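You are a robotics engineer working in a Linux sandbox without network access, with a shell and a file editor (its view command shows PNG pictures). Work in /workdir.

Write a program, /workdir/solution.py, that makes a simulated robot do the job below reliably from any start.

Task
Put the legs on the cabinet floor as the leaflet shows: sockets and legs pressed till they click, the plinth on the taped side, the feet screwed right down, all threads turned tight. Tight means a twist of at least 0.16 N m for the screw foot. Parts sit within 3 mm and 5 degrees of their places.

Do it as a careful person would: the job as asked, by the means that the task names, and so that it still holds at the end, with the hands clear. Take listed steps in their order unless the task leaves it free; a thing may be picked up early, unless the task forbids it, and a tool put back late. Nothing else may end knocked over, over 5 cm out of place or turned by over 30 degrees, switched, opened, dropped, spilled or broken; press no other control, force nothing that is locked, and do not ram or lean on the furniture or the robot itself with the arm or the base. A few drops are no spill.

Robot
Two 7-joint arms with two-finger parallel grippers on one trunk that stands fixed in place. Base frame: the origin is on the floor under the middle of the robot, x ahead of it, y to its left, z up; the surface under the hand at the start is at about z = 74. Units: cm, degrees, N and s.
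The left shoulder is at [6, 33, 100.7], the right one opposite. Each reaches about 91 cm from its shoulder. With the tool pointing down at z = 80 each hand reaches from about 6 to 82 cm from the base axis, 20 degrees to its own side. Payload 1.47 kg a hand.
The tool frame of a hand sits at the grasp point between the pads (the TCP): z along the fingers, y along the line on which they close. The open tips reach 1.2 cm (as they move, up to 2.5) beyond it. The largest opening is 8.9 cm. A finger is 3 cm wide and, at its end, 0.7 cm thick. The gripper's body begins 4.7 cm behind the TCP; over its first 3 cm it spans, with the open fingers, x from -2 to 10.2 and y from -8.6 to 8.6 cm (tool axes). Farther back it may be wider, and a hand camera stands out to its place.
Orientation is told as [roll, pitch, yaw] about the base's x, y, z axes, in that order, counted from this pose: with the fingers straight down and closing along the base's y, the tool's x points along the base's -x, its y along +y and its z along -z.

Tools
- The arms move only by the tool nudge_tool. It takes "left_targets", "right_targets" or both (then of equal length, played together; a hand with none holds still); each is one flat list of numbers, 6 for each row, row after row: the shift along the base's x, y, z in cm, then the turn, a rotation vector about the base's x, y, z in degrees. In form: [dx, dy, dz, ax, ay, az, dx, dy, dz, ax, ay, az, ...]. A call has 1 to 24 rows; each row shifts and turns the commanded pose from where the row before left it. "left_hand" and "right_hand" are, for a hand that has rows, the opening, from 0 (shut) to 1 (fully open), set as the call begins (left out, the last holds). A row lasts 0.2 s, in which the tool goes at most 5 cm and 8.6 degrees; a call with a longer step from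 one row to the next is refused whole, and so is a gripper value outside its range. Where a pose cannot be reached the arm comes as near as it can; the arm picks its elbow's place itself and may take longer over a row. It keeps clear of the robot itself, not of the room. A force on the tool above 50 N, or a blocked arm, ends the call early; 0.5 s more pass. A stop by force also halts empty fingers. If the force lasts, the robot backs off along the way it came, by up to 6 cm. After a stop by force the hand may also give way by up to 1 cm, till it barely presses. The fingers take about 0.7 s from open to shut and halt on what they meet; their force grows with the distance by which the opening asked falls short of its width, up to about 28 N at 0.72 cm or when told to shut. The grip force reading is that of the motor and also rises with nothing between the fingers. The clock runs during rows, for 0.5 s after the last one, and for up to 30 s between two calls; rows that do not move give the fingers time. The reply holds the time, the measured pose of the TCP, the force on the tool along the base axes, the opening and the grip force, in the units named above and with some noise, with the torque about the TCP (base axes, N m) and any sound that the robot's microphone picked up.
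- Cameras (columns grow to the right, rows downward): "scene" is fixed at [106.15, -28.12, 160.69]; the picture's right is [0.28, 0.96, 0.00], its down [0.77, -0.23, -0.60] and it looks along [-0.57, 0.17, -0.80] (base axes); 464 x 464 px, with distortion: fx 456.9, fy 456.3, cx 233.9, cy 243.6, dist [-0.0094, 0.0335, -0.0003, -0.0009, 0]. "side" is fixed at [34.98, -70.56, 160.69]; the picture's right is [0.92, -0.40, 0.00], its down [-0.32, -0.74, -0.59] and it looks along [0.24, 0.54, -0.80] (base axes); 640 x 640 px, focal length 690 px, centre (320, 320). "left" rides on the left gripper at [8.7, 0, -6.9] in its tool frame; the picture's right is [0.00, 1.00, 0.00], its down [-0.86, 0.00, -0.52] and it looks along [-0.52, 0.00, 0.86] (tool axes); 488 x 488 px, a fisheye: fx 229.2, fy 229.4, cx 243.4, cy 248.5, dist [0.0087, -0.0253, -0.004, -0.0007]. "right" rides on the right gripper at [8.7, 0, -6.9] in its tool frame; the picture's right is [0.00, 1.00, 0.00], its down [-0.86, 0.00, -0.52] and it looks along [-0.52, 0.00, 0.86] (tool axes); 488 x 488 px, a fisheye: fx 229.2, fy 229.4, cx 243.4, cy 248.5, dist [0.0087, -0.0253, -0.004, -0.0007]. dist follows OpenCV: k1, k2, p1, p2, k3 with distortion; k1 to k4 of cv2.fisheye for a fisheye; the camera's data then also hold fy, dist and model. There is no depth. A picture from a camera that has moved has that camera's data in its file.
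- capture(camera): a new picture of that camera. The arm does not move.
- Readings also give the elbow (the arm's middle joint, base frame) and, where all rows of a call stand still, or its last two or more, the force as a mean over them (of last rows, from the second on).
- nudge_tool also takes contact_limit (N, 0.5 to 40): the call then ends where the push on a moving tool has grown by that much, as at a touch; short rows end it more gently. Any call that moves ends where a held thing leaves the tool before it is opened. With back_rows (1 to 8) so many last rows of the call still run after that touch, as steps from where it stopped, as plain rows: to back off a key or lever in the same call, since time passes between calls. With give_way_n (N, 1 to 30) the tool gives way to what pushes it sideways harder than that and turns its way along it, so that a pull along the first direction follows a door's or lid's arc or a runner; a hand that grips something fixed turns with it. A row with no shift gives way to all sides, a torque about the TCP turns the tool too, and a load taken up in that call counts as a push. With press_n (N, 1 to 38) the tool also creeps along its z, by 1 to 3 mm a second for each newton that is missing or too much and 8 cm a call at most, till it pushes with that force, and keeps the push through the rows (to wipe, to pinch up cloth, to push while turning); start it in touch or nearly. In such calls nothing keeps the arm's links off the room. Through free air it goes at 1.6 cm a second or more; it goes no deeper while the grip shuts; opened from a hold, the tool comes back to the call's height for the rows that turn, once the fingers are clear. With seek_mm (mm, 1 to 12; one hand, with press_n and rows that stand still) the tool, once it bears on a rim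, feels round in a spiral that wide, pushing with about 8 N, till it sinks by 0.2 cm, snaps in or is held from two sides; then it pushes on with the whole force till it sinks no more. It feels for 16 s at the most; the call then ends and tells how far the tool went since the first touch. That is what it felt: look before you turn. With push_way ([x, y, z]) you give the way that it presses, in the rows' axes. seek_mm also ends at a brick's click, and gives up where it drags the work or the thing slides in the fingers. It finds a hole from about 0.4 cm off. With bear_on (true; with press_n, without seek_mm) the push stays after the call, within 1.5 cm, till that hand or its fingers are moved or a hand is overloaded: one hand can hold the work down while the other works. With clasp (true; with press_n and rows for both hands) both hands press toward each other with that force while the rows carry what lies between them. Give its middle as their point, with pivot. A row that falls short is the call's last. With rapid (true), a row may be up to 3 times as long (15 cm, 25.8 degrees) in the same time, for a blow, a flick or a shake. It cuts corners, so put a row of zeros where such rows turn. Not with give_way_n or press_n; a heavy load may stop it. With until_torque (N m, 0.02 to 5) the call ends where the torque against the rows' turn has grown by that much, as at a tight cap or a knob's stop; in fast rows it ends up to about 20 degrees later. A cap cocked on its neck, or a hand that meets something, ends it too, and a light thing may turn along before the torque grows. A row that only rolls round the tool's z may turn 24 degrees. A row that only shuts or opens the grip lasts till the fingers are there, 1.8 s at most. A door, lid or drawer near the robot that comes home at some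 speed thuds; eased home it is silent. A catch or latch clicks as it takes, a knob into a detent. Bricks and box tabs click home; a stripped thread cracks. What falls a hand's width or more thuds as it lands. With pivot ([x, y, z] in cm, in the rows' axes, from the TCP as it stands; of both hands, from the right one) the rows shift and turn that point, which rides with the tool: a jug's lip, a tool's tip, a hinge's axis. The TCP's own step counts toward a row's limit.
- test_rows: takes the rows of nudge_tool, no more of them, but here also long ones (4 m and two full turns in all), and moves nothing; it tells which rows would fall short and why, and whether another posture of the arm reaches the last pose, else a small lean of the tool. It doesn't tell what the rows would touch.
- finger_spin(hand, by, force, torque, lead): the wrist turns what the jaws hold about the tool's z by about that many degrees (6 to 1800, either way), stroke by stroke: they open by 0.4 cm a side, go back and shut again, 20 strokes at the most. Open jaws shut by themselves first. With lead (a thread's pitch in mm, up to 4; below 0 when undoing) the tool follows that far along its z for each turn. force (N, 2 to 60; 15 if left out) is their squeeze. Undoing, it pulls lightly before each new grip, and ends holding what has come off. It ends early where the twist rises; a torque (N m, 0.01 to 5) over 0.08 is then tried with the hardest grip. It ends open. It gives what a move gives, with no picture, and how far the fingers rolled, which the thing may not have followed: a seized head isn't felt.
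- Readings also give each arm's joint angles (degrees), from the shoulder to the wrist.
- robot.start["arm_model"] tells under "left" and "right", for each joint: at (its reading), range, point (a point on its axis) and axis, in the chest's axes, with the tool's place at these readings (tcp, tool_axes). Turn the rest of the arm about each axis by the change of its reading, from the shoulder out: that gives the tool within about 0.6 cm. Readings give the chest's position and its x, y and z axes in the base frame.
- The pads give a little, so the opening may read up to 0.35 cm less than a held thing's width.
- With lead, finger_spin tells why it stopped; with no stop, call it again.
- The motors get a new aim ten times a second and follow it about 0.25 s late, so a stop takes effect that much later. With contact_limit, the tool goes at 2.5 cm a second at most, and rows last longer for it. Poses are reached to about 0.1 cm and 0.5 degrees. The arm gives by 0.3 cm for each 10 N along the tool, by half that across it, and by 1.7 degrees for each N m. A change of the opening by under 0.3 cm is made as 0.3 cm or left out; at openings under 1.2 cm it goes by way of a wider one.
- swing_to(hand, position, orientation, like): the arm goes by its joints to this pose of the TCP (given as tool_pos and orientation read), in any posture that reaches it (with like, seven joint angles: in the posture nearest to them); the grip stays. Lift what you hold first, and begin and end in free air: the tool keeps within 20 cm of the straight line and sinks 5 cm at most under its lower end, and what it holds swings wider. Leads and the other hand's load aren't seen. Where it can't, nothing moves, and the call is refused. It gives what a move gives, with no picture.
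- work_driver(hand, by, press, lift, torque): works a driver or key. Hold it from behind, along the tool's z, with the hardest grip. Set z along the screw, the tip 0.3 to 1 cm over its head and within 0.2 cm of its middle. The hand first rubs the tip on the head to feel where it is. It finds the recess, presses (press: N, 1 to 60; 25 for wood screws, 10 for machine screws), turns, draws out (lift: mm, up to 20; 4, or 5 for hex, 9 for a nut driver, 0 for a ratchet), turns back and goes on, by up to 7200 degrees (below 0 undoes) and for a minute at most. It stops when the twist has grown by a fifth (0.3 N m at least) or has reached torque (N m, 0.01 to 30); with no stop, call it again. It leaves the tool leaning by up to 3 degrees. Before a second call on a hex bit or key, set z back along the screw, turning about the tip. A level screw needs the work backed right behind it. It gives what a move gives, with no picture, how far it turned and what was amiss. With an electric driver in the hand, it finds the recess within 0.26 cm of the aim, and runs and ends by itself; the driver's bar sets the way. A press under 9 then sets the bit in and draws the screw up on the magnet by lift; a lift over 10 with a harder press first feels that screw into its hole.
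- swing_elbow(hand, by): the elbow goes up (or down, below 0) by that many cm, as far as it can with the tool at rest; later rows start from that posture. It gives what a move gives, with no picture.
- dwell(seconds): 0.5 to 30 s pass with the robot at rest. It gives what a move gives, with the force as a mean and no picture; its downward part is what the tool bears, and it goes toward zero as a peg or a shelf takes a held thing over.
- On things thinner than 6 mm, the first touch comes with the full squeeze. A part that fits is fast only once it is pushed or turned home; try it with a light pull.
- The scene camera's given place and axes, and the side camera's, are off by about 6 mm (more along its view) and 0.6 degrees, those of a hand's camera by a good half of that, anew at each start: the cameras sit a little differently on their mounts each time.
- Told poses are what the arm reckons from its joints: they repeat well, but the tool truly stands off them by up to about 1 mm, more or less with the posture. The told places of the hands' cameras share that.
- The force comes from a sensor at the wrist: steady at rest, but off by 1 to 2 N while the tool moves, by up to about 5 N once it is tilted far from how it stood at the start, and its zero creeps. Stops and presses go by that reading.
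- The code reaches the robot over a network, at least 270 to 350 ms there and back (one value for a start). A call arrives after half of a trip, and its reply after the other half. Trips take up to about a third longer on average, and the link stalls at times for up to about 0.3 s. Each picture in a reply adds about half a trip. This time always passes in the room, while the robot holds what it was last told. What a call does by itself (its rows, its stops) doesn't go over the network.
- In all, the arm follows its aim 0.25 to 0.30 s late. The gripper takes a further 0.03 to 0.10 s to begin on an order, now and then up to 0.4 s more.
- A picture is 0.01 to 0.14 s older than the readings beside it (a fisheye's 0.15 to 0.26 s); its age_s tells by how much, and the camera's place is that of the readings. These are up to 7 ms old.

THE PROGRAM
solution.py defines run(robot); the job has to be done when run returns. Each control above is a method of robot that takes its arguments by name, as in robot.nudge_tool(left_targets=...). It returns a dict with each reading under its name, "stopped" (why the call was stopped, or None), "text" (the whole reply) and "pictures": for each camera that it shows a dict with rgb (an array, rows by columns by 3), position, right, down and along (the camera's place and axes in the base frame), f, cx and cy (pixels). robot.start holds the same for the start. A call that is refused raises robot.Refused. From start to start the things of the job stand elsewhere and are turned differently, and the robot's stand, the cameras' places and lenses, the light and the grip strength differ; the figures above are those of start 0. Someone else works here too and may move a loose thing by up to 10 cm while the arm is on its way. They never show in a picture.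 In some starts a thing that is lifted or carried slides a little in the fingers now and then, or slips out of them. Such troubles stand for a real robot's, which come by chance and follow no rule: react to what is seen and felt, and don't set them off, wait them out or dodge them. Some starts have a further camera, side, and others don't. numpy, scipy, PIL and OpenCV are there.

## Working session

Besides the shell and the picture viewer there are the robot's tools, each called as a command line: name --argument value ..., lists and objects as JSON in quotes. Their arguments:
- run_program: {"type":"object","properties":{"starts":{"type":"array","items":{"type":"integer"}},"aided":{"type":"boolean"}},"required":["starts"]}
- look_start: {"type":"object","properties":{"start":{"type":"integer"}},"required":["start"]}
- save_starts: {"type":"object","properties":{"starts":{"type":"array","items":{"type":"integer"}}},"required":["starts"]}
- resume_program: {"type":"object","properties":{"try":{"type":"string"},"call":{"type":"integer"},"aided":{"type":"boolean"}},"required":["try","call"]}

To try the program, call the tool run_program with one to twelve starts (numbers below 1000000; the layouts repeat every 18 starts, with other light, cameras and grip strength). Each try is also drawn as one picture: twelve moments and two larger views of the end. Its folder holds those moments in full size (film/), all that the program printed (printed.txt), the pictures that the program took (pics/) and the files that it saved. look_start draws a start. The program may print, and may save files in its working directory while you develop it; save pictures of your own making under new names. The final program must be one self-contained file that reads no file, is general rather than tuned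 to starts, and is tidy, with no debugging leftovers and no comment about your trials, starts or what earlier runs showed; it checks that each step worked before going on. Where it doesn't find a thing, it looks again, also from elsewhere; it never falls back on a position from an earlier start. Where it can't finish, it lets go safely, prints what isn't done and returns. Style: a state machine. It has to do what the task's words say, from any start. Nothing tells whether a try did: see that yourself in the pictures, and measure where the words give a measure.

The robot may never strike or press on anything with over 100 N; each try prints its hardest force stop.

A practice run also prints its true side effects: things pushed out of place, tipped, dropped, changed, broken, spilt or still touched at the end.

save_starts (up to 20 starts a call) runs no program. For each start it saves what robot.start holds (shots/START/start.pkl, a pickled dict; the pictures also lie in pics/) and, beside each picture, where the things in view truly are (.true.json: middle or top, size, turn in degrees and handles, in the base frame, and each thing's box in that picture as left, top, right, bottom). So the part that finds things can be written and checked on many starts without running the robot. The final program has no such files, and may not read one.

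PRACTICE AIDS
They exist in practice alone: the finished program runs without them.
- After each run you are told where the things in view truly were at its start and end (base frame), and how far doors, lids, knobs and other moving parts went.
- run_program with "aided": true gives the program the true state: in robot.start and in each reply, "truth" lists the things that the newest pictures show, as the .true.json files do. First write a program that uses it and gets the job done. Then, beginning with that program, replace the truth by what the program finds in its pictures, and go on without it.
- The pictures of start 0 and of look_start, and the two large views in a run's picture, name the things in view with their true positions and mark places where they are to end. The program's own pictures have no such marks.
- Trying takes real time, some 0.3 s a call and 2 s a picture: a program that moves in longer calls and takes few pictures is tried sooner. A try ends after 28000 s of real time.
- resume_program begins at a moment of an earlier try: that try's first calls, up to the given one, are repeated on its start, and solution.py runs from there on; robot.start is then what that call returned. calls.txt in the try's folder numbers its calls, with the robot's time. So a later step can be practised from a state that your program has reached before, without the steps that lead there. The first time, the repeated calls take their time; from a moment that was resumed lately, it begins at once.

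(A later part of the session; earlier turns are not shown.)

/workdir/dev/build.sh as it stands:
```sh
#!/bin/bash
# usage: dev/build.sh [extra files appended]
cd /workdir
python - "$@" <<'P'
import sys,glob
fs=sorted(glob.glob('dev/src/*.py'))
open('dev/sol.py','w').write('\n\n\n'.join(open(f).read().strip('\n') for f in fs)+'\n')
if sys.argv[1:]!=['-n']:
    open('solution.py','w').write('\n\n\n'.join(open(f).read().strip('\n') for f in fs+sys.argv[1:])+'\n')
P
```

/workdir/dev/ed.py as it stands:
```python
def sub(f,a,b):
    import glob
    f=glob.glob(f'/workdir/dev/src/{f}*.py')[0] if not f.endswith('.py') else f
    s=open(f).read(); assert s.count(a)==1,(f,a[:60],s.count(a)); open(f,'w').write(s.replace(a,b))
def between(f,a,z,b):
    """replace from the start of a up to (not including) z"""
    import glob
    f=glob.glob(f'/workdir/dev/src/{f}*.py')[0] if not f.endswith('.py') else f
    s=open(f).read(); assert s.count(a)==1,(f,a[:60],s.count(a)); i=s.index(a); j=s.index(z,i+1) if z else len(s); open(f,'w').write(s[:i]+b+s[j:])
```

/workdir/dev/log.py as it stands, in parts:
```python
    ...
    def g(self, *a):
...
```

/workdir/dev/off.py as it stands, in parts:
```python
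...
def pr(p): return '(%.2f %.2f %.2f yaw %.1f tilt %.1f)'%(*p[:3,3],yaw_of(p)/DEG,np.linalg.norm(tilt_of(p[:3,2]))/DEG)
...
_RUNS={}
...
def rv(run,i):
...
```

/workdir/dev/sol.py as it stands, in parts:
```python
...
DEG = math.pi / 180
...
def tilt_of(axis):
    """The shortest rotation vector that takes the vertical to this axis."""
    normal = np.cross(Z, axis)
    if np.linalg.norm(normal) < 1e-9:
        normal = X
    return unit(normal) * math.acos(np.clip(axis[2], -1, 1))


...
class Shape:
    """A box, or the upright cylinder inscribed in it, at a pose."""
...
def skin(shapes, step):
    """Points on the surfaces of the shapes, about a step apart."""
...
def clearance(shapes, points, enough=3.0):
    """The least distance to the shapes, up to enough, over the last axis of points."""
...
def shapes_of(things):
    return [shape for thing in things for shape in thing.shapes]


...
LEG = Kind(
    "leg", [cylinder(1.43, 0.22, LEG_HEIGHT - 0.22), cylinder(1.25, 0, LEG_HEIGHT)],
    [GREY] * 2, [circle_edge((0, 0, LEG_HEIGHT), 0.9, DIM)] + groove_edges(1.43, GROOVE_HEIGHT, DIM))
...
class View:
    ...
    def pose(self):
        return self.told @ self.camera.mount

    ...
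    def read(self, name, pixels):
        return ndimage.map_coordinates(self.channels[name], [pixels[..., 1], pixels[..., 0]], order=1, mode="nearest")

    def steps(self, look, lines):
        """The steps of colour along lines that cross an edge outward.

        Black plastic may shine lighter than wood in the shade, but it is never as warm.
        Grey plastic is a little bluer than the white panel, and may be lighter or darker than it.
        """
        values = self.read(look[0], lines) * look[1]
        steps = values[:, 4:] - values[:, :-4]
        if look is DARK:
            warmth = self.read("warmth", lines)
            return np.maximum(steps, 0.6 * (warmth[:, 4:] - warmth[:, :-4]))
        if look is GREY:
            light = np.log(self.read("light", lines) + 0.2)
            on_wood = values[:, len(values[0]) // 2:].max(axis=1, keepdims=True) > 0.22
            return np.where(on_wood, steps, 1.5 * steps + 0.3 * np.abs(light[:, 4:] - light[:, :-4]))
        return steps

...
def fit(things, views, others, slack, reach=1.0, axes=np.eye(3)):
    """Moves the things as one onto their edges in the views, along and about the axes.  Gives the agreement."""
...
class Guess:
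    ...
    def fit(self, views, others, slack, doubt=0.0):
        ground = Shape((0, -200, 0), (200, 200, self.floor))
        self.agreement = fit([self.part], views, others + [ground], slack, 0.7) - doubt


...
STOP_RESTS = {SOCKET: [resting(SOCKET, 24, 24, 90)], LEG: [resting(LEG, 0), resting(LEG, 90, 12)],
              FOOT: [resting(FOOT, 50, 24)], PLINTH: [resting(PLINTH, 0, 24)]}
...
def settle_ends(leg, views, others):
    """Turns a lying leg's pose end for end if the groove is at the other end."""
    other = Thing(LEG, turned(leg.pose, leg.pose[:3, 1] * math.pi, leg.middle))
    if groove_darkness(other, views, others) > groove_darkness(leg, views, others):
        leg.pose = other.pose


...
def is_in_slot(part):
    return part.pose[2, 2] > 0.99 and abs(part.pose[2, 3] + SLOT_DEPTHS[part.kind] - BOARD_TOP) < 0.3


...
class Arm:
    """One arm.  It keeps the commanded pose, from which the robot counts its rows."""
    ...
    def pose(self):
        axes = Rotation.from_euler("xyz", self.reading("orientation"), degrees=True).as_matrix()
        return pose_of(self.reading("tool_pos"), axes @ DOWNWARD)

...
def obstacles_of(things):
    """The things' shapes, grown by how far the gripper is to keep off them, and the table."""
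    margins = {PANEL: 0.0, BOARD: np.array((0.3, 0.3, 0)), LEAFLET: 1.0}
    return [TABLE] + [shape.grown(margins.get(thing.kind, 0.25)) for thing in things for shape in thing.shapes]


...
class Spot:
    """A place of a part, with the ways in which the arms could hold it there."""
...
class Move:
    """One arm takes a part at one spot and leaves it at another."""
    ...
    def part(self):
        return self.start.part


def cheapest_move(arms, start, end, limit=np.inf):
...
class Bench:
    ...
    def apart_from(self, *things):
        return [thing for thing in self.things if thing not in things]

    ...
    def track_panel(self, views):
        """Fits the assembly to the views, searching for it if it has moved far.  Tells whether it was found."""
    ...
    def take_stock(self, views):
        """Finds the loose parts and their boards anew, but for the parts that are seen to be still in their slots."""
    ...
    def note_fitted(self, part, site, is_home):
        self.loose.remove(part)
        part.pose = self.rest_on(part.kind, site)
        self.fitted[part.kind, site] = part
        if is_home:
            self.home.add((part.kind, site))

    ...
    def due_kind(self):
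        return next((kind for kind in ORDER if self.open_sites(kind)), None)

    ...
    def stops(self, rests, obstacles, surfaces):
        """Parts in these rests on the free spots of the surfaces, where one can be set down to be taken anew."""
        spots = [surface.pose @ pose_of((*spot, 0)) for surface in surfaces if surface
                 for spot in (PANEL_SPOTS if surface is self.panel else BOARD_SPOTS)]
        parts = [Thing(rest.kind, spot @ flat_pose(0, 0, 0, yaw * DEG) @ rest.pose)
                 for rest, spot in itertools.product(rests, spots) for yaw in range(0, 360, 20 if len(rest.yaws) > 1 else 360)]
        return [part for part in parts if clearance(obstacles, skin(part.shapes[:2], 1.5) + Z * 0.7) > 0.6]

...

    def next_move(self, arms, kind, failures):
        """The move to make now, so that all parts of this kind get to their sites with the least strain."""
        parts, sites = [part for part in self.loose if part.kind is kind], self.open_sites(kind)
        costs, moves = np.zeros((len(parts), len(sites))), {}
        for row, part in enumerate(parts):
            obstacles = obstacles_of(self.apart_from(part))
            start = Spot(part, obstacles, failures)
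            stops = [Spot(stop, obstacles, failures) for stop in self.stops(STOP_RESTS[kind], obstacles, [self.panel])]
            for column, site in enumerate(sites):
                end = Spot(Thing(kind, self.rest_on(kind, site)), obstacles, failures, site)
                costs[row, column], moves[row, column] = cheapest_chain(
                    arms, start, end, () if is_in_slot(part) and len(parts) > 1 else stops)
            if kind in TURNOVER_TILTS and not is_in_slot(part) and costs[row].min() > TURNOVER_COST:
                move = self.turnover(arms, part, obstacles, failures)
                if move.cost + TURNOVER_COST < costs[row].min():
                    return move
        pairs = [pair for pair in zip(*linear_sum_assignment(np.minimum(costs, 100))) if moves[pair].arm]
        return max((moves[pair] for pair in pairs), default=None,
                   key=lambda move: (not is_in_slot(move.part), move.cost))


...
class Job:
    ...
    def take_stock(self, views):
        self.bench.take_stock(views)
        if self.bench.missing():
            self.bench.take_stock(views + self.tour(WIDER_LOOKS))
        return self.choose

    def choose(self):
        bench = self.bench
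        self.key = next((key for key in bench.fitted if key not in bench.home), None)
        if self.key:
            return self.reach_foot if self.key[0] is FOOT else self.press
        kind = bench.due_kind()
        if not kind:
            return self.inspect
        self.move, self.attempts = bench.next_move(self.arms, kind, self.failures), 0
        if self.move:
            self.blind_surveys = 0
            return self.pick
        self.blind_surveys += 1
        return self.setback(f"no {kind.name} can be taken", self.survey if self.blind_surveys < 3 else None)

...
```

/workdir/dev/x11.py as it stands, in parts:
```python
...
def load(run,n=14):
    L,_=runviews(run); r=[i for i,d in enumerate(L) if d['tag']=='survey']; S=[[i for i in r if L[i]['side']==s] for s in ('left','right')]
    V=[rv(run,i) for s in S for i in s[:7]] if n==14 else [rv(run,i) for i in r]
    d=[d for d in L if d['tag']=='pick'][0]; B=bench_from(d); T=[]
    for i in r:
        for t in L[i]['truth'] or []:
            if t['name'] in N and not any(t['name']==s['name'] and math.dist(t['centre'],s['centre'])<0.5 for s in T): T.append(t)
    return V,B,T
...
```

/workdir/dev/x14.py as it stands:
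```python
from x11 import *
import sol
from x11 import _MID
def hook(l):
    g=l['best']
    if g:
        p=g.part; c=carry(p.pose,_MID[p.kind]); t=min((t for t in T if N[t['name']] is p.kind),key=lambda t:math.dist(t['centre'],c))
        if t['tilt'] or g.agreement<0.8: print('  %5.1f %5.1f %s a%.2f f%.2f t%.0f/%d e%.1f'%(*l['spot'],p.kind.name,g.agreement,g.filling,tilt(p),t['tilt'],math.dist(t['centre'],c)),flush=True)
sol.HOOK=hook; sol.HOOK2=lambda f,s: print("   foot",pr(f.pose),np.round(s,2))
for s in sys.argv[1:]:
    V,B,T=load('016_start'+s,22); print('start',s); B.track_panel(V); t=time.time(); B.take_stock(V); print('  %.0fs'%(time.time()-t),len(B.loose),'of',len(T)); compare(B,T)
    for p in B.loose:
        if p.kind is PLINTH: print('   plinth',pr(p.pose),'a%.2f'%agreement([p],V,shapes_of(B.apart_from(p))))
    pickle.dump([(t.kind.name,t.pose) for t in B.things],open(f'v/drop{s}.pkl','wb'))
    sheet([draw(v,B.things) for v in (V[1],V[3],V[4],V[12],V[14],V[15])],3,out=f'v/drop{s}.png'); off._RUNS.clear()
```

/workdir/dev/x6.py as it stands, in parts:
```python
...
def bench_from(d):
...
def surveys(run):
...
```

```bash
cd /workdir/dev; cat > x23.py <<'E'
from x6 import *
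import sol,off
_pa=sol.part_at; _lk=sol.likeliest; G=[]
def lk(g,c):
    r=_lk(g,c); print('     top fillings',[(x.part.kind.name,round(x.filling,2),round(x.floor,1)) for x in g[:3]],len(r)); G.extend(r); return r
def pa(spot,*a):
    G.clear(); print('  spot',spot); p=_pa(spot,*a); print('    ',[(g.part.kind.name[0],round(g.filling,2),round(g.agreement,2),int(np.linalg.norm(tilt_of(g.part.pose[:3,2]))/DEG)) for g in G]); print('    ->',p and (p.kind.name,pr(p.pose))); return p
sol.part_at=pa; sol.likeliest=lk
for a in sys.argv[1:]:
    run,k=a.split(':'); r=surveys(run)[int(k)]; V=[rv(run,i) for i in r]; B=bench_from(V[0].d); B.track_panel(V); print(a,len(V)); B.take_stock(V); off._RUNS.clear()
E
python3 x23.py 017_start3:1 017_start3:2 017_start3:3 2>&1 | sed 's/np.float64//g' | cut -c1-330
```

```text
017_start3:1 14
  spot ((40.0), (-22.0))
     top fillings [('foot', (0.29), 76.4), ('leg', (0.29), 76.4), ('foot', (0.27), 76.4)] 0
     []
    -> None
  spot ((39.5), (6.0))
     top fillings [('foot', (0.31), 76.4), ('leg', (0.28), 76.4), ('foot', (0.25), 76.4)] 0
     []
    -> None
  spot ((40.0), (-28.0))
     top fillings [('leg', (0.26), 76.4), ('foot', (0.26), 76.4), ('leg', (0.22), 74.0)] 0
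     []
    -> None
  spot ((39.0), (25.0))
     top fillings [('leg', (0.33), 76.4), ('foot', (0.33), 74.0), ('foot', (0.3), 76.4)] 0
     []
    -> None
  spot ((39.0), (18.0))
     top fillings [('leg', (0.24), 76.4), ('foot', (0.19), 76.4), ('leg', (0.19), 74.0)] 0
     []
    -> None
  spot ((39.5), (21.0))
     top fillings [('leg', (0.31), 76.4), ('foot', (0.23), 76.4), ('leg', (0.21), 76.4)] 0
     []
    -> None
  spot ((43.5), (43.0))
     top fillings [('foot', (0.2), 74.0), ('foot', (0.19), 76.4), ('foot', (0.19), 76.4)] 0
     []
    -> None
  spot ((39.0), (12.0))
     top fillings [('foot', (0.29), 74.0), ('leg', (0.26), 74.0), ('leg', (0.23), 76.4)] 0
     []
    -> None
  spot ((40.5), (-3.5))
     top fillings [('foot', (0.25), 76.4), ('foot', (0.24), 74.0), ('foot', (0.24), 76.4)] 0
     []
    -> None
  spot ((70.0), (45.5))
     top fillings [('foot', (0.38), 76.4), ('foot', (0.33), 76.4), ('leg', (0.32), 76.4)] 1
     top fillings [('foot', (0.39), (79.0)), ('leg', (0.37), (78.0)), ('foot', (0.37), (78.0))] 6
     [('f', (0.38), (0.13), 0), ('l', (0.37), (0.01), 88), ('l', (0.36), (-0.02), 54), ('f', (0.39), (0.07), 151), ('f', (0.37), (0.03), 57), ('f', (0.36), (-0.02), 87), ('f', (0.35), (0.05), 25)]
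    -> None
  spot ((40.0), (-38.5))
     top fillings [('foot', (0.35), 74.0), ('leg', (0.35), 74.0), ('leg', (0.28), 76.4)] 0
     []
    -> None
  spot ((85.0), (44.0))
     top fillings [('leg', (0.23), 76.4), ('foot', (0.21), 76.4), ('foot', (0.21), 74.0)] 0
     []
    -> None
  spot ((56.0), (-70.5))
     top fillings [('foot', (0.34), 76.4), ('foot', (0.33), 76.4), ('foot', (0.24), 76.4)] 0
     []
    -> None
  spot ((101.5), (24.0))
     top fillings [('foot', (0.4), 76.4), ('foot', (0.36), 76.4), ('foot', (0.34), 76.4)] 2
     top fillings [('leg', (0.41), (75.0)), ('foot', (0.39), (77.0)), ('leg', (0.38), (77.0))] 9
     [('f', (0.4), (0.29), 0), ('f', (0.36), (0.27), 49), ('l', (0.41), (0.11), 47), ('l', (0.38), (0.26), 72), ('l', (0.37), (0.27), 88), ('f', (0.39), (0.18), 49), ('f', (0.38), (0.26), 163), ('f', (0.37), (0.17), 93), ('f', (0.37), (0.33), 111), ('f', (0.36), (0.12), 18), ('f', (0.35), (0.22), 15)]
    -> None
  spot ((74.5), (-69.5))
     top fillings [('leg', (0.2), 76.4), ('foot', (0.18), 76.4), ('foot', (0.18), 76.4)] 0
     []
    -> None
  spot ((42.0), (-63.5))
     top fillings [('foot', (0.44), 74.0), ('foot', (0.42), 76.4), ('leg', (0.4), 74.0)] 4
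     top fillings [('foot', (0.44), (74.0)), ('foot', (0.43), (74.0)), ('leg', (0.42), (74.0))] 6
     [('l', (0.4), (0.51), 89), ('f', (0.44), (0.24), 49), ('f', (0.42), (0.33), 49), ('f', (0.35), (0.41), 0), ('l', (0.42), (0.37), 44), ('l', (0.4), (0.39), 90), ('f', (0.44), (0.31), 57), ('f', (0.43), (0.29), 17), ('f', (0.41), (0.33), 150), ('f', (0.36), (0.39), 117)]
    -> None
  spot ((62.0), (-70.0))
     top fillings [('foot', (0.25), 76.4), ('foot', (0.23), 76.4), ('foot', (0.17), 76.4)] 0
     []
    -> None
  spot ((49.5), (-70.0))
     top fillings [('foot', (0.29), 76.4), ('foot', (0.25), 76.4), ('foot', (0.23), 76.4)] 0
     []
    -> None
  spot ((96.0), (43.0))
     top fillings [('leg', (0.3), 76.4), ('foot', (0.2), 76.4), ('foot', (0.18), 76.4)] 0
     []
    -> None
  spot ((51.0), (-7.5))
     top fillings [('foot', (0.54), 75.8), ('foot', (0.42), 75.8), ('leg', (0.42), 75.8)] 4
     top fillings [('leg', (0.61), (76.0)), ('leg', (0.59), (75.0)), ('foot', (0.58), (76.0))] 10
     [('l', (0.42), (0.16), 89), ('f', (0.54), (0.29), 49), ('f', (0.42), (0.24), 0), ('f', (0.36), (0.31), 179), ('l', (0.61), (0.33), 66), ('l', (0.59), (0.18), 48), ('l', (0.52), (0.34), 66), ('l', (0.46), (0.11), 24), ('f', (0.58), (0.12), 138), ('f', (0.57), (0.12), 78), ('f', (0.57), (0.14), 55), ('f', (0.51), (0.18), 157)
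    -> None
  spot ((86.5), (-68.5))
     top fillings [('leg', (0.16), 76.4), ('foot', (0.15), 76.4), ('foot', (0.15), 76.4)] 0
     []
    -> None
  spot ((68.5), (-69.5))
     top fillings [('foot', (0.15), 76.4), ('foot', (0.14), 76.4), ('leg', (0.14), 76.4)] 0
     []
    -> None
  spot ((40.5), (-53.5))
     top fillings [('foot', (0.34), 74.0), ('leg', (0.29), 74.0), ('foot', (0.24), 76.4)] 0
     []
    -> None
  spot ((80.5), (-68.0))
     top fillings [('foot', (0.14), 76.4), ('leg', (0.13), 76.4), ('foot', (0.12), 76.4)] 0
     []
    -> None
  spot ((41.0), (-58.5))
     top fillings [('foot', (0.33), 74.0), ('leg', (0.29), 74.0), ('leg', (0.24), 76.4)] 0
     []
    -> None
  spot ((111.5), (5.0))
     top fillings [('leg', (0.19), 76.4), ('foot', (0.18), 76.4), ('foot', (0.12), 76.4)] 0
     []
    -> None
017_start3:2 14
  spot ((39.5), (6.5))
     top fillings [('leg', (0.26), 76.4), ('foot', (0.26), 76.4), ('foot', (0.25), 76.4)] 0
     []
    -> None
  spot ((39.5), (-17.0))
     top fillings [('foot', (0.36), 76.4), ('foot', (0.34), 76.4), ('leg', (0.3), 76.4)] 1
     top fillings [('foot', (0.34), (75.0)), ('foot', (0.33), (76.0)), ('leg', (0.33), (76.0))] 0
     [('f', (0.36), (0.2), 49)]
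    -> None
  spot ((39.5), (21.0))
     top fillings [('foot', (0.26), 76.4), ('leg', (0.25), 76.4), ('foot', (0.21), 76.4)] 0
     []
    -> None
  spot ((39.5), (-29.5))
     top fillings [('foot', (0.32), 76.4), ('foot', (0.31), 76.4), ('foot', (0.25), 74.0)] 0
     []
    -> None
  spot ((39.5), (-36.5))
     top fillings [('foot', (0.32), 76.4), ('foot', (0.26), 76.4), ('foot', (0.24), 76.4)] 0
     []
    -> None
  spot ((40.5), (-47.0))
     top fillings [('foot', (0.34), 76.4), ('leg', (0.28), 76.4), ('foot', (0.28), 74.0)] 0
     []
    -> None
  spot ((40.5), (-54.0))
     top fillings [('foot', (0.37), 76.4), ('foot', (0.28), 76.4), ('foot', (0.28), 76.4)] 1
     top fillings [('leg', (0.36), (76.0)), ('foot', (0.36), (77.0)), ('foot', (0.33), (75.0))] 2
     [('f', (0.37), (0.31), 49), ('l', (0.36), (0.13), 42), ('f', (0.36), (0.18), 50)]
    -> None
  spot ((48.5), (44.5))
     top fillings [('leg', (0.35), 76.4), ('foot', (0.31), 76.4), ('foot', (0.31), 76.4)] 0
     []
    -> None
  spot ((40.0), (40.5))
     top fillings [('foot', (0.21), 76.4), ('foot', (0.2), 74.0), ('foot', (0.19), 76.4)] 0
     []
    -> None
  spot ((40.5), (-59.5))
     top fillings [('foot', (0.3), 76.4), ('foot', (0.25), 76.4), ('leg', (0.24), 76.4)] 0
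     []
    -> None
  spot ((73.5), (43.0))
     top fillings [('foot', (0.3), 76.4), ('leg', (0.26), 76.4), ('foot', (0.26), 76.4)] 0
     []
    -> None
  spot ((90.5), (43.5))
     top fillings [('leg', (0.29), 76.4), ('foot', (0.23), 76.4), ('foot', (0.23), 76.4)] 0
     []
    -> None
  spot ((102.0), (25.0))
     top fillings [('leg', (0.25), 76.4), ('foot', (0.23), 76.4), ('foot', (0.22), 74.0)] 0
     []
    -> None
  spot ((99.5), (41.5))
     top fillings [('leg', (0.3), 76.4), ('foot', (0.22), 76.4), ('foot', (0.18), 76.4)] 0
     []
    -> None
  spot ((102.0), (38.0))
     top fillings [('foot', (0.27), 76.4), ('leg', (0.26), 76.4), ('foot', (0.24), 74.0)] 0
     []
    -> None
  spot ((74.0), (-72.0))
     top fillings [('foot', (0.27), 76.4), ('foot', (0.27), 74.0), ('leg', (0.2), 76.4)] 0
     []
    -> None
  spot ((51.0), (-7.5))
     top fillings [('foot', (0.55), 75.8), ('leg', (0.42), 75.8), ('foot', (0.41), 75.8)] 4
     top fillings [('leg', (0.63), (76.0)), ('foot', (0.55), (76.0)), ('foot', (0.55), (77.0))] 10
     [('l', (0.42), (0.17), 89), ('f', (0.55), (0.22), 49), ('f', (0.41), (0.25), 0), ('f', (0.37), (0.27), 179), ('l', (0.63), (0.33), 66), ('l', (0.55), (0.2), 47), ('l', (0.54), (0.35), 66), ('l', (0.45), (0.13), 21), ('f', (0.55), (0.08), 132), ('f', (0.55), (0.09), 49), ('f', (0.55), (-0.02), 78), ('f', (0.5), (0.21), 148),
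    -> ('leg', '(48.34 -9.55 76.88 yaw 42.4 tilt 66.9)')
  spot ((67.5), (-72.0))
     top fillings [('foot', (0.24), 76.4), ('foot', (0.24), 74.0), ('foot', (0.18), 76.4)] 0
     []
    -> None
  spot ((49.0), (-70.0))
     top fillings [('foot', (0.26), 76.4), ('foot', (0.25), 76.4), ('foot', (0.24), 76.4)] 0
     []
    -> None
  spot ((60.0), (-70.5))
     top fillings [('foot', (0.22), 76.4), ('foot', (0.21), 76.4), ('leg', (0.15), 76.4)] 0
     []
    -> None
  spot ((55.0), (-70.5))
     top fillings [('foot', (0.24), 76.4), ('leg', (0.19), 76.4), ('foot', (0.14), 76.4)] 0
     []
    -> None
017_start3:3 14
  spot ((40.0), (-21.0))
     top fillings [('foot', (0.33), 76.4), ('foot', (0.32), 76.4), ('foot', (0.28), 76.4)] 0
     []
    -> None
  spot ((40.0), (-35.0))
     top fillings [('foot', (0.27), 76.4), ('foot', (0.26), 76.4), ('leg', (0.25), 76.4)] 0
     []
    -> None
  spot ((40.0), (-29.0))
     top fillings [('leg', (0.27), 76.4), ('foot', (0.27), 76.4), ('foot', (0.27), 76.4)] 0
     []
    -> None
  spot ((39.5), (19.0))
     top fillings [('leg', (0.31), 76.4), ('foot', (0.28), 76.4), ('leg', (0.2), 76.4)] 0
     []
    -> None
  spot ((39.0), (5.5))
     top fillings [('foot', (0.28), 76.4), ('leg', (0.28), 76.4), ('foot', (0.27), 74.0)] 0
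     []
    -> None
  spot ((40.0), (-47.5))
     top fillings [('leg', (0.27), 76.4), ('foot', (0.25), 76.4), ('foot', (0.24), 76.4)] 0
     []
    -> None
  spot ((40.0), (-54.0))
     top fillings [('foot', (0.27), 76.4), ('foot', (0.25), 76.4), ('leg', (0.23), 76.4)] 0
     []
    -> None
  spot ((47.5), (44.0))
     top fillings [('leg', (0.35), 76.4), ('foot', (0.32), 76.4), ('foot', (0.31), 76.4)] 0
     []
    -> None
  spot ((39.0), (40.0))
     top fillings [('foot', (0.22), 74.0), ('foot', (0.2), 76.4), ('foot', (0.19), 76.4)] 0
     []
    -> None
  spot ((42.5), (42.5))
     top fillings [('foot', (0.21), 76.4), ('foot', (0.2), 76.4), ('foot', (0.18), 76.4)] 0
     []
    -> None
  spot ((40.5), (-6.0))
     top fillings [('foot', (0.31), 76.4), ('foot', (0.27), 74.0), ('foot', (0.25), 76.4)] 0
     []
    -> None
  spot ((39.5), (-12.5))
     top fillings [('foot', (0.28), 76.4), ('leg', (0.26), 76.4), ('foot', (0.23), 76.4)] 0
     []
    -> None
  spot ((40.5), (-60.5))
     top fillings [('foot', (0.25), 76.4), ('leg', (0.24), 76.4), ('foot', (0.23), 76.4)] 0
     []
    -> None
  spot ((71.0), (43.0))
     top fillings [('foot', (0.34), 76.4), ('foot', (0.33), 76.4), ('foot', (0.3), 76.4)] 0
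     []
    -> None
  spot ((73.5), (-72.5))
     top fillings [('foot', (0.27), 76.4), ('leg', (0.25), 76.4), ('foot', (0.24), 76.4)] 0
     []
    -> None
  spot ((58.5), (-72.5))
     top fillings [('foot', (0.21), 76.4), ('foot', (0.2), 76.4), ('foot', (0.19), 74.0)] 0
     []
    -> None
  spot ((91.0), (43.0))
     top fillings [('leg', (0.28), 76.4), ('foot', (0.21), 76.4), ('foot', (0.21), 76.4)] 0
     []
    -> None
  spot ((104.0), (24.5))
     top fillings [('foot', (0.28), 74.0), ('foot', (0.27), 74.0), ('foot', (0.27), 76.4)] 0
     []
    -> None
  spot ((99.0), (41.5))
     top fillings [('leg', (0.28), 76.4), ('foot', (0.2), 76.4), ('foot', (0.19), 76.4)] 0
     []
    -> None
  spot ((102.0), (37.5))
     top fillings [('foot', (0.26), 76.4), ('leg', (0.25), 76.4), ('foot', (0.23), 74.0)] 0
     []
    -> None
  spot ((52.5), (-72.5))
     top fillings [('foot', (0.26), 76.4), ('foot', (0.23), 74.0), ('leg', (0.2), 76.4)] 0
     []
    -> None
  spot ((51.0), (-7.5))
     top fillings [('foot', (0.53), 75.8), ('foot', (0.41), 75.8), ('leg', (0.4), 75.8)] 3
     top fillings [('leg', (0.61), (76.0)), ('leg', (0.54), (75.0)), ('foot', (0.54), (77.0))] 10
     [('l', (0.4), (0.18), 89), ('f', (0.53), (0.24), 49), ('f', (0.41), (0.23), 0), ('l', (0.61), (0.34), 67), ('l', (0.54), (0.18), 47), ('l', (0.51), (0.35), 67), ('l', (0.45), (0.12), 19), ('f', (0.54), (0.06), 53), ('f', (0.54), (0.09), 81), ('f', (0.53), (0.13), 121), ('f', (0.48), (-0.0), 154), ('f', (0.46), (0.15), 26), 
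    -> None
  spot ((46.5), (-70.5))
     top fillings [('foot', (0.27), 76.4), ('foot', (0.25), 76.4), ('leg', (0.22), 76.4)] 0
     []
    -> None
  spot ((87.0), (-68.5))
     top fillings [('leg', (0.12), 76.4), ('foot', (0.1), 76.4), ('foot', (0.1), 76.4)] 0
     []
    -> None
  spot ((82.0), (-13.0))
     top fillings [('foot', (0.31), 76.4), ('leg', (0.29), 76.4), ('foot', (0.17), 76.4)] 0
     []
    -> None
```

```bash
cd /workdir/dev; python3 - <<'E'
from ed import *
sub('30','''            light = np.log(self.read("light", lines) + 0.2)
            on_wood = values[:, len(values[0]) // 2:].max(axis=1, keepdims=True) > 0.22
            return np.where(on_wood, steps, 1.5 * steps + 0.3 * np.abs(light[:, 4:] - light[:, :-4]))
''','''            light, outside = np.log(self.read("light", lines) + 0.2), values[:, len(values[0]) // 2:]
            on_tape, on_wood = outside.min(axis=1, keepdims=True) < -0.4, outside.max(axis=1, keepdims=True) > 0.22
            on_white = 1.5 * steps + 0.3 * np.abs(light[:, 4:] - light[:, :-4])
            return np.select([on_tape, on_wood], [np.abs(steps), steps], on_white)
''')
sub('40','''        ground = Shape((0, -200, 0), (200, 200, self.floor))
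        self.agreement = fit([self.part], views, others + [ground], slack, 0.7) - doubt
''','''        others = others + [Shape((0, -200, 0), (200, 200, self.floor))]
        self.agreement = fit([self.part], views, others, slack, 0.7) - doubt
        if self.part.kind is LEG and abs(self.part.pose[2, 2]) < 0.9 and self.agreement > 0.2:
            settle_ends(self.part, views, others)
            self.agreement = fit([self.part], views, others, slack, 0.3) - doubt
''')
E
./build.sh -n
sed -i "s/print('     top fillings'.*); G.extend/G.extend/; s/G.clear(); print('  spot',spot); p=_pa(spot,\*a); print(/G.clear(); p=_pa(spot,*a)\n    if not G or max(g.filling+g.agreement for g in G)<0.85: return p\n    print('  spot',spot); print(/" x23.py; sed -i "s/for g in G\]); print('    ->'/for g in sorted(G,key=lambda g:-g.filling-g.agreement)[:3]]); print('    ->'/" x23.py
(python3 x23.py 017_start0:2 017_start1:1 017_start1:2 017_start2:0 017_start8:0 2>&1 | sed 's/np.float64//g' | cut -c1-330 > v/o1.txt &) ; python3 x23.py 017_start3:1 017_start3:2 017_start3:3 017_start5:2 017_start6:2 2>&1 | sed 's/np.float64//g' | cut -c1-330; sleep 20; cat v/o1.txt
```

```text
017_start3:1 14
  spot ((42.0), (-63.5))
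     [('l', (0.4), (0.51), 89), ('l', (0.42), (0.38), 45), ('l', (0.4), (0.39), 90)]
    -> None
  spot ((51.0), (-7.5))
     [('l', (0.61), (0.77), 113), ('l', (0.59), (0.77), 113), ('l', (0.52), (0.76), 113)]
    -> ('leg', '(53.79 -4.90 80.02 yaw -138.1 tilt 113.6)')
017_start3:2 14
  spot ((51.0), (-7.5))
     [('l', (0.63), (0.74), 113), ('l', (0.54), (0.74), 113), ('l', (0.55), (0.35), 132)]
    -> ('leg', '(53.77 -4.89 79.96 yaw -139.3 tilt 113.4)')
017_start3:3 14
  spot ((51.0), (-7.5))
     [('l', (0.61), (0.77), 113), ('l', (0.54), (0.77), 113), ('l', (0.51), (0.77), 113)]
    -> ('leg', '(53.79 -4.89 80.01 yaw -140.6 tilt 113.7)')
017_start5:2 14
  spot ((81.0), (11.0))
     [('l', (0.82), (0.9), 89), ('f', (0.72), (0.34), 49), ('f', (0.58), (0.34), 0)]
    -> ('leg', '(80.23 8.48 75.43 yaw 69.3 tilt 90.0)')
017_start6:2 14
  spot ((60.5), (-15.0))
     [('l', (0.85), (0.8), 89), ('l', (0.84), (0.68), 90), ('l', (0.77), (0.68), 90)]
    -> ('leg', '(61.52 -18.40 77.23 yaw 107.6 tilt 90.0)')
  spot ((67.5), (-72.0))
     [('f', (0.38), (0.51), 32), ('f', (0.35), (0.52), 49), ('f', (0.41), (0.38), 155)]
    -> None
```

```bash
cd /workdir/dev; cat v/o1.txt; python3 - <<'E'
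from ed import *
sub('70','''    def next_move(self, arms, kind, failures):
''','''    def clearing_move(self, arms, kind, failures):
        """The move that takes a part from its slot to the panel, if it hems in a fallen part of this kind."""
        fallen, best = shapes_of(part for part in self.loose if part.kind is kind and not is_in_slot(part)), Move(np.inf)
        for part in self.loose:
            if is_in_slot(part) and clearance(fallen, skin(part.shapes, 1.0)) < 1.5:
                obstacles = obstacles_of(self.apart_from(part))
                start = Spot(part, obstacles, failures)
                for stop in self.stops(STOP_RESTS[part.kind], obstacles, [self.panel]):
                    move = cheapest_move(arms, start, Spot(stop, obstacles, failures), best.cost)
                    best = move if move.arm else best
        return best if best.arm else None

    def next_move(self, arms, kind, failures):
''')
sub('80','''        self.move, self.attempts = bench.next_move(self.arms, kind, self.failures), 0
''','''        self.move = bench.next_move(self.arms, kind, self.failures) or bench.clearing_move(self.arms, kind, self.failures)
        self.attempts = 0
''')
E
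./build.sh -n; cat > x24.py <<'E'
from x6 import *
class L0:
    def __init__(s):
        s.reply=pickle.load(open(glob.glob('/workdir/shots/8/start.pkl')[0],'rb'))
        s.robot=type('R',(),{'start':s.reply})
run='017_start8'; r=surveys(run)[0]; V=[rv(run,i) for i in r]; B=bench_from(V[0].d); B.track_panel(V); B.take_stock(V)
l=L0(); arms=[Arm(l,s) for s in ('left','right')]
for _ in range(5):
    t=time.time(); k=B.due_kind(); m=B.next_move(arms,k,[]); c=not m
    m=m or B.clearing_move(arms,k,[])
    print('clear' if c else 'move',m and (m.part.kind.name,m.arm.side,round(m.cost,1),m.end.site,m.is_turnover,pr(m.part.pose),pr(m.end.part.pose)),'%.0fs'%(time.time()-t),flush=True)
    if not m: break
    if m.end.site is None: m.part.pose=m.end.part.pose
    else: B.note_fitted(m.part,m.end.site,True)
E
python3 x24.py
```

```text
move ('socket', 'left', np.float64(0.0), 2, False, '(63.60 16.28 76.40 yaw 92.3 tilt 0.0)', '(57.64 -9.66 75.79 yaw -86.9 tilt 0.0)') 3s
clear ('leg', 'right', np.float64(0.5), None, False, '(49.22 4.84 75.40 yaw 0.0 tilt 0.0)', '(50.39 -23.58 75.79 yaw -86.9 tilt 0.0)') 4s
move ('socket', 'left', np.float64(3.9), None, True, '(52.10 4.94 79.23 yaw -140.1 tilt 110.0)', '(44.58 -19.28 79.22 yaw 153.1 tilt 110.0)') 7s
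move ('socket', 'right', np.float64(5.8), None, True, '(44.58 -19.28 79.22 yaw 153.1 tilt 110.0)', '(49.26 -14.86 78.69 yaw -46.9 tilt 50.0)') 4s
move ('socket', 'right', np.float64(4.9), 3, False, '(49.26 -14.86 78.69 yaw -46.9 tilt 50.0)', '(58.68 -28.64 75.79 yaw -86.9 tilt 0.0)') 0s
```

```bash
cd /workdir/dev; cat v/o1.txt; (python3 t2.py > v/t2.txt 2>&1 &); cd ..; grep -nE "SETBACK|DROP|left the tool" runs/017_start5/trace.txt | cut -c1-250; grep -n "force" runs/017_start5/trace.txt | grep -v "changed by" | cut -c1-330 | head
```

```text
017_start0:2 14
  spot ((52.0), (0.0))
     [('l', (0.75), (0.93), 89), ('f', (0.61), (0.32), 49)]
    -> ('leg', '(56.21 -0.83 75.43 yaw 169.4 tilt 90.0)')
  spot ((72.0), (-72.0))
     [('f', (0.5), (0.52), 49), ('f', (0.45), (0.49), 130), ('f', (0.5), (0.39), 50)]
    -> ('foot', '(71.39 -71.75 74.61 yaw -69.2 tilt 50.0)')
017_start1:1 14
  spot ((61.0), (13.0))
     [('l', (0.84), (0.89), 89), ('f', (0.66), (0.37), 49)]
    -> ('leg', '(65.45 11.76 75.43 yaw 163.3 tilt 90.0)')
  spot ((85.5), (20.5))
     [('l', (0.69), (0.72), 89), ('l', (0.69), (0.6), 90), ('l', (0.61), (0.6), 90)]
    -> ('leg', '(85.30 17.99 75.43 yaw 94.9 tilt 90.0)')
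017_start1:2 14
  spot ((54.0), (15.5))
     [('l', (0.77), (0.77), 60), ('l', (0.7), (0.76), 60), ('l', (0.66), (0.77), 60)]
    -> ('leg', '(53.53 11.92 75.08 yaw 88.5 tilt 60.9)')
017_start2:0 14
  spot ((70.5), (8.5))
     [('s', (0.69), (0.9), 179), ('s', (0.75), (0.4), 109), ('f', (0.75), (0.37), 0)]
    -> ('socket', '(70.59 8.35 79.20 yaw 180.0 tilt 180.0)')
  spot ((80.5), (-1.5))
     [('l', (0.79), (0.86), 89), ('l', (0.79), (0.75), 88), ('l', (0.68), (0.75), 88)]
    -> ('leg', '(81.79 2.59 75.43 yaw 74.7 tilt 90.0)')
017_start8:0 14
  spot ((53.0), (5.5))
     [('s', (0.73), (0.71), 109), ('s', (0.71), (0.64), 110), ('f', (0.76), (0.25), 49)]
    -> ('socket', '(52.10 4.94 79.23 yaw -140.1 tilt 110.0)')
  spot ((72.0), (14.5))
     [('l', (0.84), (0.84), 89), ('l', (0.84), (0.73), 88), ('l', (0.65), (0.73), 88)]
    -> ('leg', '(76.95 15.95 75.43 yaw -164.7 tilt 90.0)')
127:DROP socket (58.45 4.18 85.86 y127.1 t0.3)
130:  SETBACK let go on purpose: socket
233:  SETBACK the socket missed its place
251:  SETBACK the socket missed its place
269:  SETBACK the socket missed its place
288:  SETBACK the socket does not go in
484:     380 816.0 l nudge 20  [81.94, 14.93, 82.01] [-0.1, 20.3, 162.7] F [0.3, 0.1, 0.0] T [-0.01, 0.03, -0.01] w 0.0 q [14, 61, -2, 55, 4, 44, -6] stopped in row 1 (left hand): the held thing left the tool; the commanded pose is now the measured o
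485:  TROUBLE the left arm stopped: stopped in row 1 (left hand): the held thing left the tool; the commanded pose is now the measured one
486:  SETBACK the left arm stopped: stopped in row 1 (left hand): the held thing left the tool; the commanded pose is now the measured one
569:  SETBACK the fingers could not take the leg
712:DROP leg (60.83 5.78 81.19 y-2.6 t0.0)
715:  SETBACK let go on purpose: leg
937:DROP foot (71.01 -19.53 88.43 y13.1 t0.4)
939:  SETBACK let go on purpose: foot
1173:DROP foot (58.07 -36.24 82.58 y0.2 t0.3)
1175:  SETBACK let go on purpose: foot
1266:  SETBACK a foot had to be turned over
1356:  SETBACK a foot had to be turned over
466:     364 783.6 l nudge 3  [50.43, -6.08, 78.57] [0.0, -0.1, 95.4] F [0.7, -0.8, -0.6] T [-0.06, -0.17, 0.04] w 3.92 q [12, 42, 36, 96, -30, 51, -25] stopped in row 3 (left hand): the force on the tool passed its limit at 55 N (the readings are from after the stop); the commanded pose is now the measured one heard: snap stops
```

```bash
cd /workdir; sed -n '440,490p;540,572p' runs/017_start5/trace.txt | sed -E 's/ q \[[^]]*\]//; s/ T \[[^]]*\]//' | cut -c1-240; grep -h "passed its limit" runs/01[5-7]_start*/trace.txt | grep -oE "limit at [0-9]+ N" | sort | uniq -c
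```

```text
     346 739.6 l dwell 0 seconds=0.5 [58.27, 18.66, 86.98] [0.5, 0.3, 179.6] F [0.3, 0.2, -0.2] w 5.83 
   view 56
   fit socket 0.97 (58.79 19.01 76.40 y90.0 t0.0) moved [-0.03 -0.03  0.  ] [0. 0. 0.] err [-0.11  0.11  0.05] true yaw -90.0 tilt 0
     348 741.2 l nudge 1  [58.78, 19.05, 84.5] [-0.1, 0.0, -179.9] F [0.4, 0.1, 0.0] w 5.83 
     349 744.6 l nudge 13 contact=5 [58.78, 19.07, 79.37] [-0.1, -0.1, -179.9] F [0.4, 0.0, -0.1] w 5.83 
     351 746.9 l nudge 3 left_ha=0.0 [58.77, 19.06, 79.39] [-0.1, 0.0, -179.9] F [0.3, -0.1, 0.1] w 3.92 
     352 748.7 l nudge 5  [58.74, 19.06, 80.81] [-0.1, 0.0, -179.9] F [0.3, 0.0, -0.2] w 3.92 
     353 750.2 l nudge 3  [58.73, 19.11, 84.39] [-0.1, 0.0, -179.9] F [0.1, 0.2, -0.3] w 3.92 
== carry call 353 clock 750.2
     355 754.4 l nudge 15  [49.37, -5.97, 83.79] [-0.3, 0.0, 96.6] F [0.3, 0.1, -0.1] w 3.92 
== aim call 355 clock 754.4
     356 755.7 l dwell 0 seconds=0.5 [49.38, -5.87, 83.78] [-0.2, 0.0, 96.6] F [0.2, 0.2, -0.2] w 3.92 
   view 57
   fit socket 0.87 (49.35 -5.84 80.78 y6.6 t0.2) moved [-0.04  0.03  0.05] [-0. -0. -0.] err [-0.05  0.16  0.03] true yaw -174.0 tilt 0
   fit socket 0.62 (49.36 -5.72 80.33 y6.6 t0.2) moved [-0.03  0.15  0.05] [-0. -0. -0.] err [-0.04  0.28 -0.42] true yaw -174.0 tilt 0
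   fit socket 0.20 (49.37 -5.82 79.88 y6.6 t0.2) moved [-0.02  0.05  0.01] [0. 0. 0.] err [-0.03  0.18 -0.87] true yaw -174.0 tilt 0
   fit socket 0.10 (49.48 -5.85 79.47 y6.6 t0.2) moved [ 0.09  0.02 -0.  ] [0. 0. 0.] err [ 0.08  0.15 -1.28] true yaw -174.0 tilt 0
   fit panel 0.94 (60.31 -13.16 75.79 y4.9 t0.0) moved [0.54 0.2  0.  ] [ 0.   0.  -1.6] err [ 0.01  0.14 -0.01] true yaw 5.0 tilt 0
== insert call 357 clock 755.7
     358 758.2 l nudge 4  [50.13, -5.48, 80.83] [-0.2, 0.0, 94.9] F [0.1, 0.0, -0.2] w 3.92 
     359 760.6 l nudge 13 contact=6 [50.2, -5.53, 79.62] [-0.2, 0.0, 95.0] F [0.4, -0.1, 0.2] w 3.92 stopped in row 8 (left hand): the force on the tool changed by as much as was asked; the commanded pose now lies on the row's line, as far 
     360 778.0 l nudge 3 press_n=12 seek_mm=4 [50.42, -6.07, 79.26] [0.1, -0.6, 96.2] F [6.4, 1.6, 5.1] w 3.92  the left tool went since the first touch: [0.25, -0.55, -0.37]
== push_home call 360 clock 778.0
     361 779.5 l nudge 3  [50.44, -6.14, 79.24] [0.3, -0.8, 95.9] F [0.1, 5.0, 15.5] w 3.92 
     362 780.9 l nudge 3  [50.43, -6.23, 79.12] [0.2, -0.4, 95.5] F [-2.6, 5.2, 23.1] w 3.92 
     363 782.3 l nudge 3  [50.44, -6.19, 79.05] [-0.1, -0.1, 95.4] F [-3.5, 6.0, 30.6] w 3.92 
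     364 783.6 l nudge 3  [50.43, -6.08, 78.57] [0.0, -0.1, 95.4] F [0.7, -0.8, -0.6] w 3.92 stopped in row 3 (left hand): the force on the tool passed its limit at 55 N (the readings are from after the stop); the commanded pose is now the 
     365 785.0 l nudge 3  [50.43, -6.08, 78.57] [0.0, -0.1, 95.4] F [0.2, 0.0, 0.6] w 3.92  stops so far: 1, the hardest at 55 N
     366 786.9 l nudge 3 left_ha=0.66 [50.41, -6.04, 78.48] [0.0, -0.1, 95.4] F [0.2, 0.3, 0.0] w 5.8  stops so far: 1, the hardest at 55 N
     367 788.3 l nudge 3  [50.43, -6.03, 83.5] [0.0, -0.1, 95.4] F [0.2, -0.1, 0.2] w 5.8  stops so far: 1, the hardest at 55 N
== choose call 367 clock 788.3
  move leg left cost 4.6 site None (81.05 11.09 75.43 y72.5 t90.0) [81.85 14.93 76.50 y163 l20] [59.89 -8.17 78.37 y35 l0] 19.4s
== pick call 367 clock 788.3
     368 799.2 l swing 0 by=15 [50.42, -6.08, 83.53] [0.0, 0.0, 95.4] F [0.2, -0.2, -0.1] w 5.8  left hand out of reach, approached as far as the arm can: row 1 stops so far: 1, the hardest at 55 N
     370 803.0 l nudge 13 left_ha=1.0 [81.86, 14.94, 87.4] [0.1, 20.0, 162.8] F [0.3, -0.1, -0.2] w 8.87  stops so far: 1, the hardest at 55 N
     371 804.3 l dwell 0 seconds=0.5 [81.85, 14.92, 87.42] [0.0, 20.1, 162.7] F [0.4, 0.1, -0.1] w 8.87  stops so far: 1, the hardest at 55 N
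   view 58
   fit leg 1.00 (81.08 11.07 75.43 y72.5 t90.0) moved [ 0.03 -0.02  0.  ] [ 0.  0. -0.] err [-0.05  0.09  0.03] true yaw -18.0 tilt 90
     373 806.0 l nudge 2  [81.87, 14.92, 81.47] [0.0, 20.1, 162.7] F [0.2, 0.2, 0.1] w 8.87  stops so far: 1, the hardest at 55 N
     374 809.5 l nudge 13 contact=5 [81.9, 14.94, 76.38] [0.0, 20.1, 162.7] F [0.5, 0.0, 0.0] w 8.87  stops so far: 1, the hardest at 55 N
     376 811.4 l nudge 3 left_ha=0.0 [81.91, 14.94, 76.44] [0.0, 20.2, 162.7] F [0.2, -0.1, -0.2] w 7.79  stops so far: 1, the hardest at 55 N
     377 813.3 l nudge 5  [81.88, 14.96, 77.88] [0.0, 20.2, 162.7] F [0.1, 0.3, -0.1] w 7.79  stops so far: 1, the hardest at 55 N
     378 814.9 l nudge 3  [81.88, 14.93, 81.46] [-0.1, 20.2, 162.7] F [0.3, 0.0, 0.3] w 7.63  stops so far: 1, the hardest at 55 N
== carry call 378 clock 814.9
     380 816.0 l nudge 20  [81.94, 14.93, 82.01] [-0.1, 20.3, 162.7] F [0.3, 0.1, 0.0] w 0.0 stopped in row 1 (left hand): the held thing left the tool; the commanded pose is now the measured one stops so far: 1, the hardest at 55 N
  TROUBLE the left arm stopped: stopped in row 1 (left hand): the held thing left the tool; the commanded pose is now the measured one
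  SETBACK the left arm stopped: stopped in row 1 (left hand): the held thing left the tool; the commanded pose is now the measured one
== recover call 380 clock 816.0
     381 817.6 l nudge 3 left_ha=0.14 [81.95, 14.93, 81.99] [-0.1, 20.2, 162.7] F [0.1, 0.1, 0.1] w 1.21  stops so far: 1, the hardest at 55 N
     382 819.8 l nudge 6  [81.89, 14.93, 93.01] [-0.1, 20.2, 162.7] F [0.2, 0.2, 0.1] w 1.21  stops so far: 1, the hardest at 55 N
== survey call 382 clock 819.8
     socket (52.09 -21.84 75.79 y6.1 t0.0)
     socket (50.38 -5.93 75.79 y6.1 t0.0)
     leaflet (81.19 -27.00 74.00 y-1.7 t0.0)
     board (62.49 14.15 76.40 y0.0 t0.0)
     board (62.23 -42.22 76.40 y3.8 t0.0)
     plinth (62.66 -48.62 76.33 y3.8 t0.0)
     foot (65.52 -35.79 74.70 y0.0 t0.0)
     foot (72.87 -35.30 74.70 y0.0 t0.0)
     foot (58.14 -36.28 74.70 y0.0 t0.0)
     foot (50.77 -36.77 74.70 y0.0 t0.0)
     leg (80.23 8.48 75.43 y69.3 t90.0)
     leg (51.42 8.13 75.40 y0.0 t0.0)
     leg (58.79 8.15 75.40 y0.0 t0.0)
     leg (66.17 8.14 75.40 y0.0 t0.0)
  TRUE leg [82.3, 14.7, 75.4] t90; leg [81.7, 12.0, 75.4] t90;
== choose call 441 clock 904.7
  move leg left cost 5.3 site None (80.23 8.48 75.43 y69.3 t90.0) [81.68 12.10 76.67 y159 l20] [59.79 -8.69 78.37 y36 l0] 8.8s
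== pick call 441 clock 904.7
     443 934.5 r nudge 6 right_h=1.0 [44.01, -46.98, 103.05] [-0.1, -0.1, -100.2] F [0.7, 0.1, 0.5] w 8.87  stops so far: 1, the hardest at 55 N
     444 935.6 r swing 0  [44.01, -46.98, 103.08] [-0.1, -0.2, -100.0] F [0.5, 0.1, 0.6] w 8.87  stops so far: 1, the hardest at 55 N
     446 941.5 l nudge 20 left_ha=1.0 [81.69, 12.16, 87.57] [0.2, 20.0, 159.2] F [0.2, 0.0, 0.0] w 8.87  stops so far: 1, the hardest at 55 N
     447 942.8 l dwell 0 seconds=0.5 [81.69, 12.15, 87.57] [0.1, 20.0, 159.2] F [0.3, 0.0, 0.0] w 8.87  stops so far: 1, the hardest at 55 N
   view 73
   fit leg 0.99 (80.31 8.42 75.43 y69.8 t90.0) moved [ 0.07 -0.07  0.  ] [0.  0.  0.4] err [-0.04  0.08  0.03] true yaw -21.0 tilt 90
     449 944.6 l nudge 2  [81.75, 12.08, 81.75] [0.2, 20.1, 159.7] F [0.0, 0.2, 0.3] w 8.87  stops so far: 1, the hardest at 55 N
     450 948.8 l nudge 13 contact=5 [81.75, 11.96, 76.63] [0.2, 20.1, 159.7] F [0.1, 0.0, -0.1] w 8.87  stops so far: 1, the hardest at 55 N
     452 951.4 l nudge 3 left_ha=0.0 [81.67, 12.05, 76.72] [0.1, 20.2, 159.7] F [-0.2, -0.4, 0.4] w 0.0  stops so far: 1, the hardest at 55 N
     453 953.4 l nudge 3 left_ha=1.0 [81.72, 12.01, 76.7] [0.2, 20.1, 159.8] F [0.2, 0.2, -0.2] w 8.87  stops so far: 1, the hardest at 55 N
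     454 954.8 l nudge 3  [81.68, 12.09, 81.56] [0.2, 19.9, 159.8] F [0.1, 0.0, -0.6] w 8.87  stops so far: 1, the hardest at 55 N
  SETBACK the fingers could not take the leg
== survey call 454 clock 954.8
     456 960.0 l nudge 20 left_ha=1.0 [55.73, -10.34, 90.98] [0.2, -0.3, 48.8] F [0.2, 0.5, -0.1] w 8.87  stops so far: 1, the hardest at 55 N
     457 961.2 l dwell 0 seconds=0.5 [55.73, -10.33, 90.99] [0.2, -0.2, 48.9] F [0.2, 0.3, -0.2] w 8.87  stops so far: 1, the hardest at 55 N
      3 limit at 50 N
      1 limit at 55 N
```

```bash
cd /workdir/dev; cat v/t2.txt; pgrep -af python | head; diff -r keep/src_017 src | grep -c '^[<>]'; ls ../runs | tail -3; sed -n '572,600p' ../runs/017_start5/trace.txt | grep -E "TRUE|leg|move" | cut -c1-200
```

```text
2 40.5s 13 [] [0.08 0.02]  l0.05/0.83<75,-15> l0.11/0.83 l0.12/0.85 l0.13/0.79 [] 0.75
4 20.3s 13 [] [0.14 0.05]  l0.12/0.91<57,63> l0.16/0.84 [] 0.80
56
017_start6
017_start8
017_start9
```

```bash
cd /workdir/dev; (python3 x14.py 0 3 6 > v/o2.txt 2>&1 &); while pgrep -f "python3.13 t2.py" >/dev/null; do sleep 5; done; cat v/t2.txt; cat v/o2.txt
```

```text
2 40.5s 13 [] [0.08 0.02]  l0.05/0.83<75,-15> l0.11/0.83 l0.12/0.85 l0.13/0.79 [] 0.75
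4 20.3s 13 [] [0.14 0.05]  l0.12/0.91<57,63> l0.16/0.84 [] 0.80
5 42.5s 13 [] [0.17 0.3 ]  f0.34/0.99 l0.20/0.88<72,-18> l0.06/0.81 l0.09/0.85 [] 0.73
8 40.0s 13 [] [0.11 0.14]  l0.17/0.80<15,17> l0.11/0.79 l0.09/0.81 l0.08/0.80 [] 0.74
9 39.5s 13 [] [0.15 0.04]  l0.12/0.80<-269,2> l0.17/0.82 f0.12/0.95<6,-158> [] 0.76
10 31.3s 13 [] [0.05 0.07]  l0.07/0.88<86,-4> [] 0.82
11 39.6s 13 [] [0.07 0.16]  l0.06/0.82 l0.05/0.78 [] 0.80
17 37.9s 13 [] [0.1  0.08]  l0.14/0.80<-269,1> f0.10/0.91<-174,23> l0.11/0.83 l0.10/0.75 l0.11/0.83 [] 0.80
32 27.2s 13 [] [0.03 0.09]  l0.16/0.81<-194,76> [] 0.76
49 32.3s 13 [] [0.06 0.11]  l0.11/0.81<76,-14> l0.11/0.79 l0.05/0.84 l0.05/0.82 [] 0.79
start 0
  91s 11 of 13
    plinth [65.1, -31.7, 80.9] tilt 80 -> MISSED
    foot [60.2, -36.3, 76.4] tilt 5 -> MISSED
    foot [67.6, -36.2, 76.5] tilt 9 -> err 1.87 tilt 170
start 3
  57s 12 of 13
    socket [56.5, -9.8, 77.7] tilt 24 -> err 0.21 tilt 0
    foot [62.8, -28.8, 76.6] tilt 149 -> err 0.16 tilt 154
   plinth (50.40 -13.28 76.06 yaw -87.9 tilt 33.2) a0.75
start 6
  71s 9 of 13
    plinth [45.4, -26.8, 80.3] tilt 102 -> MISSED
    leg [60.6, -2.2, 79.7] tilt 0 -> MISSED
    foot [52.8, -36.0, 76.4] tilt 5 -> MISSED
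    foot [83.4, -62.5, 75.6] tilt 49 -> err 0.33 tilt 45
    leg [76.2, 12.0, 75.4] tilt 90 -> MISSED
    foot [60.7, -28.9, 76.6] tilt 149 -> err 0.21 tilt 154
```

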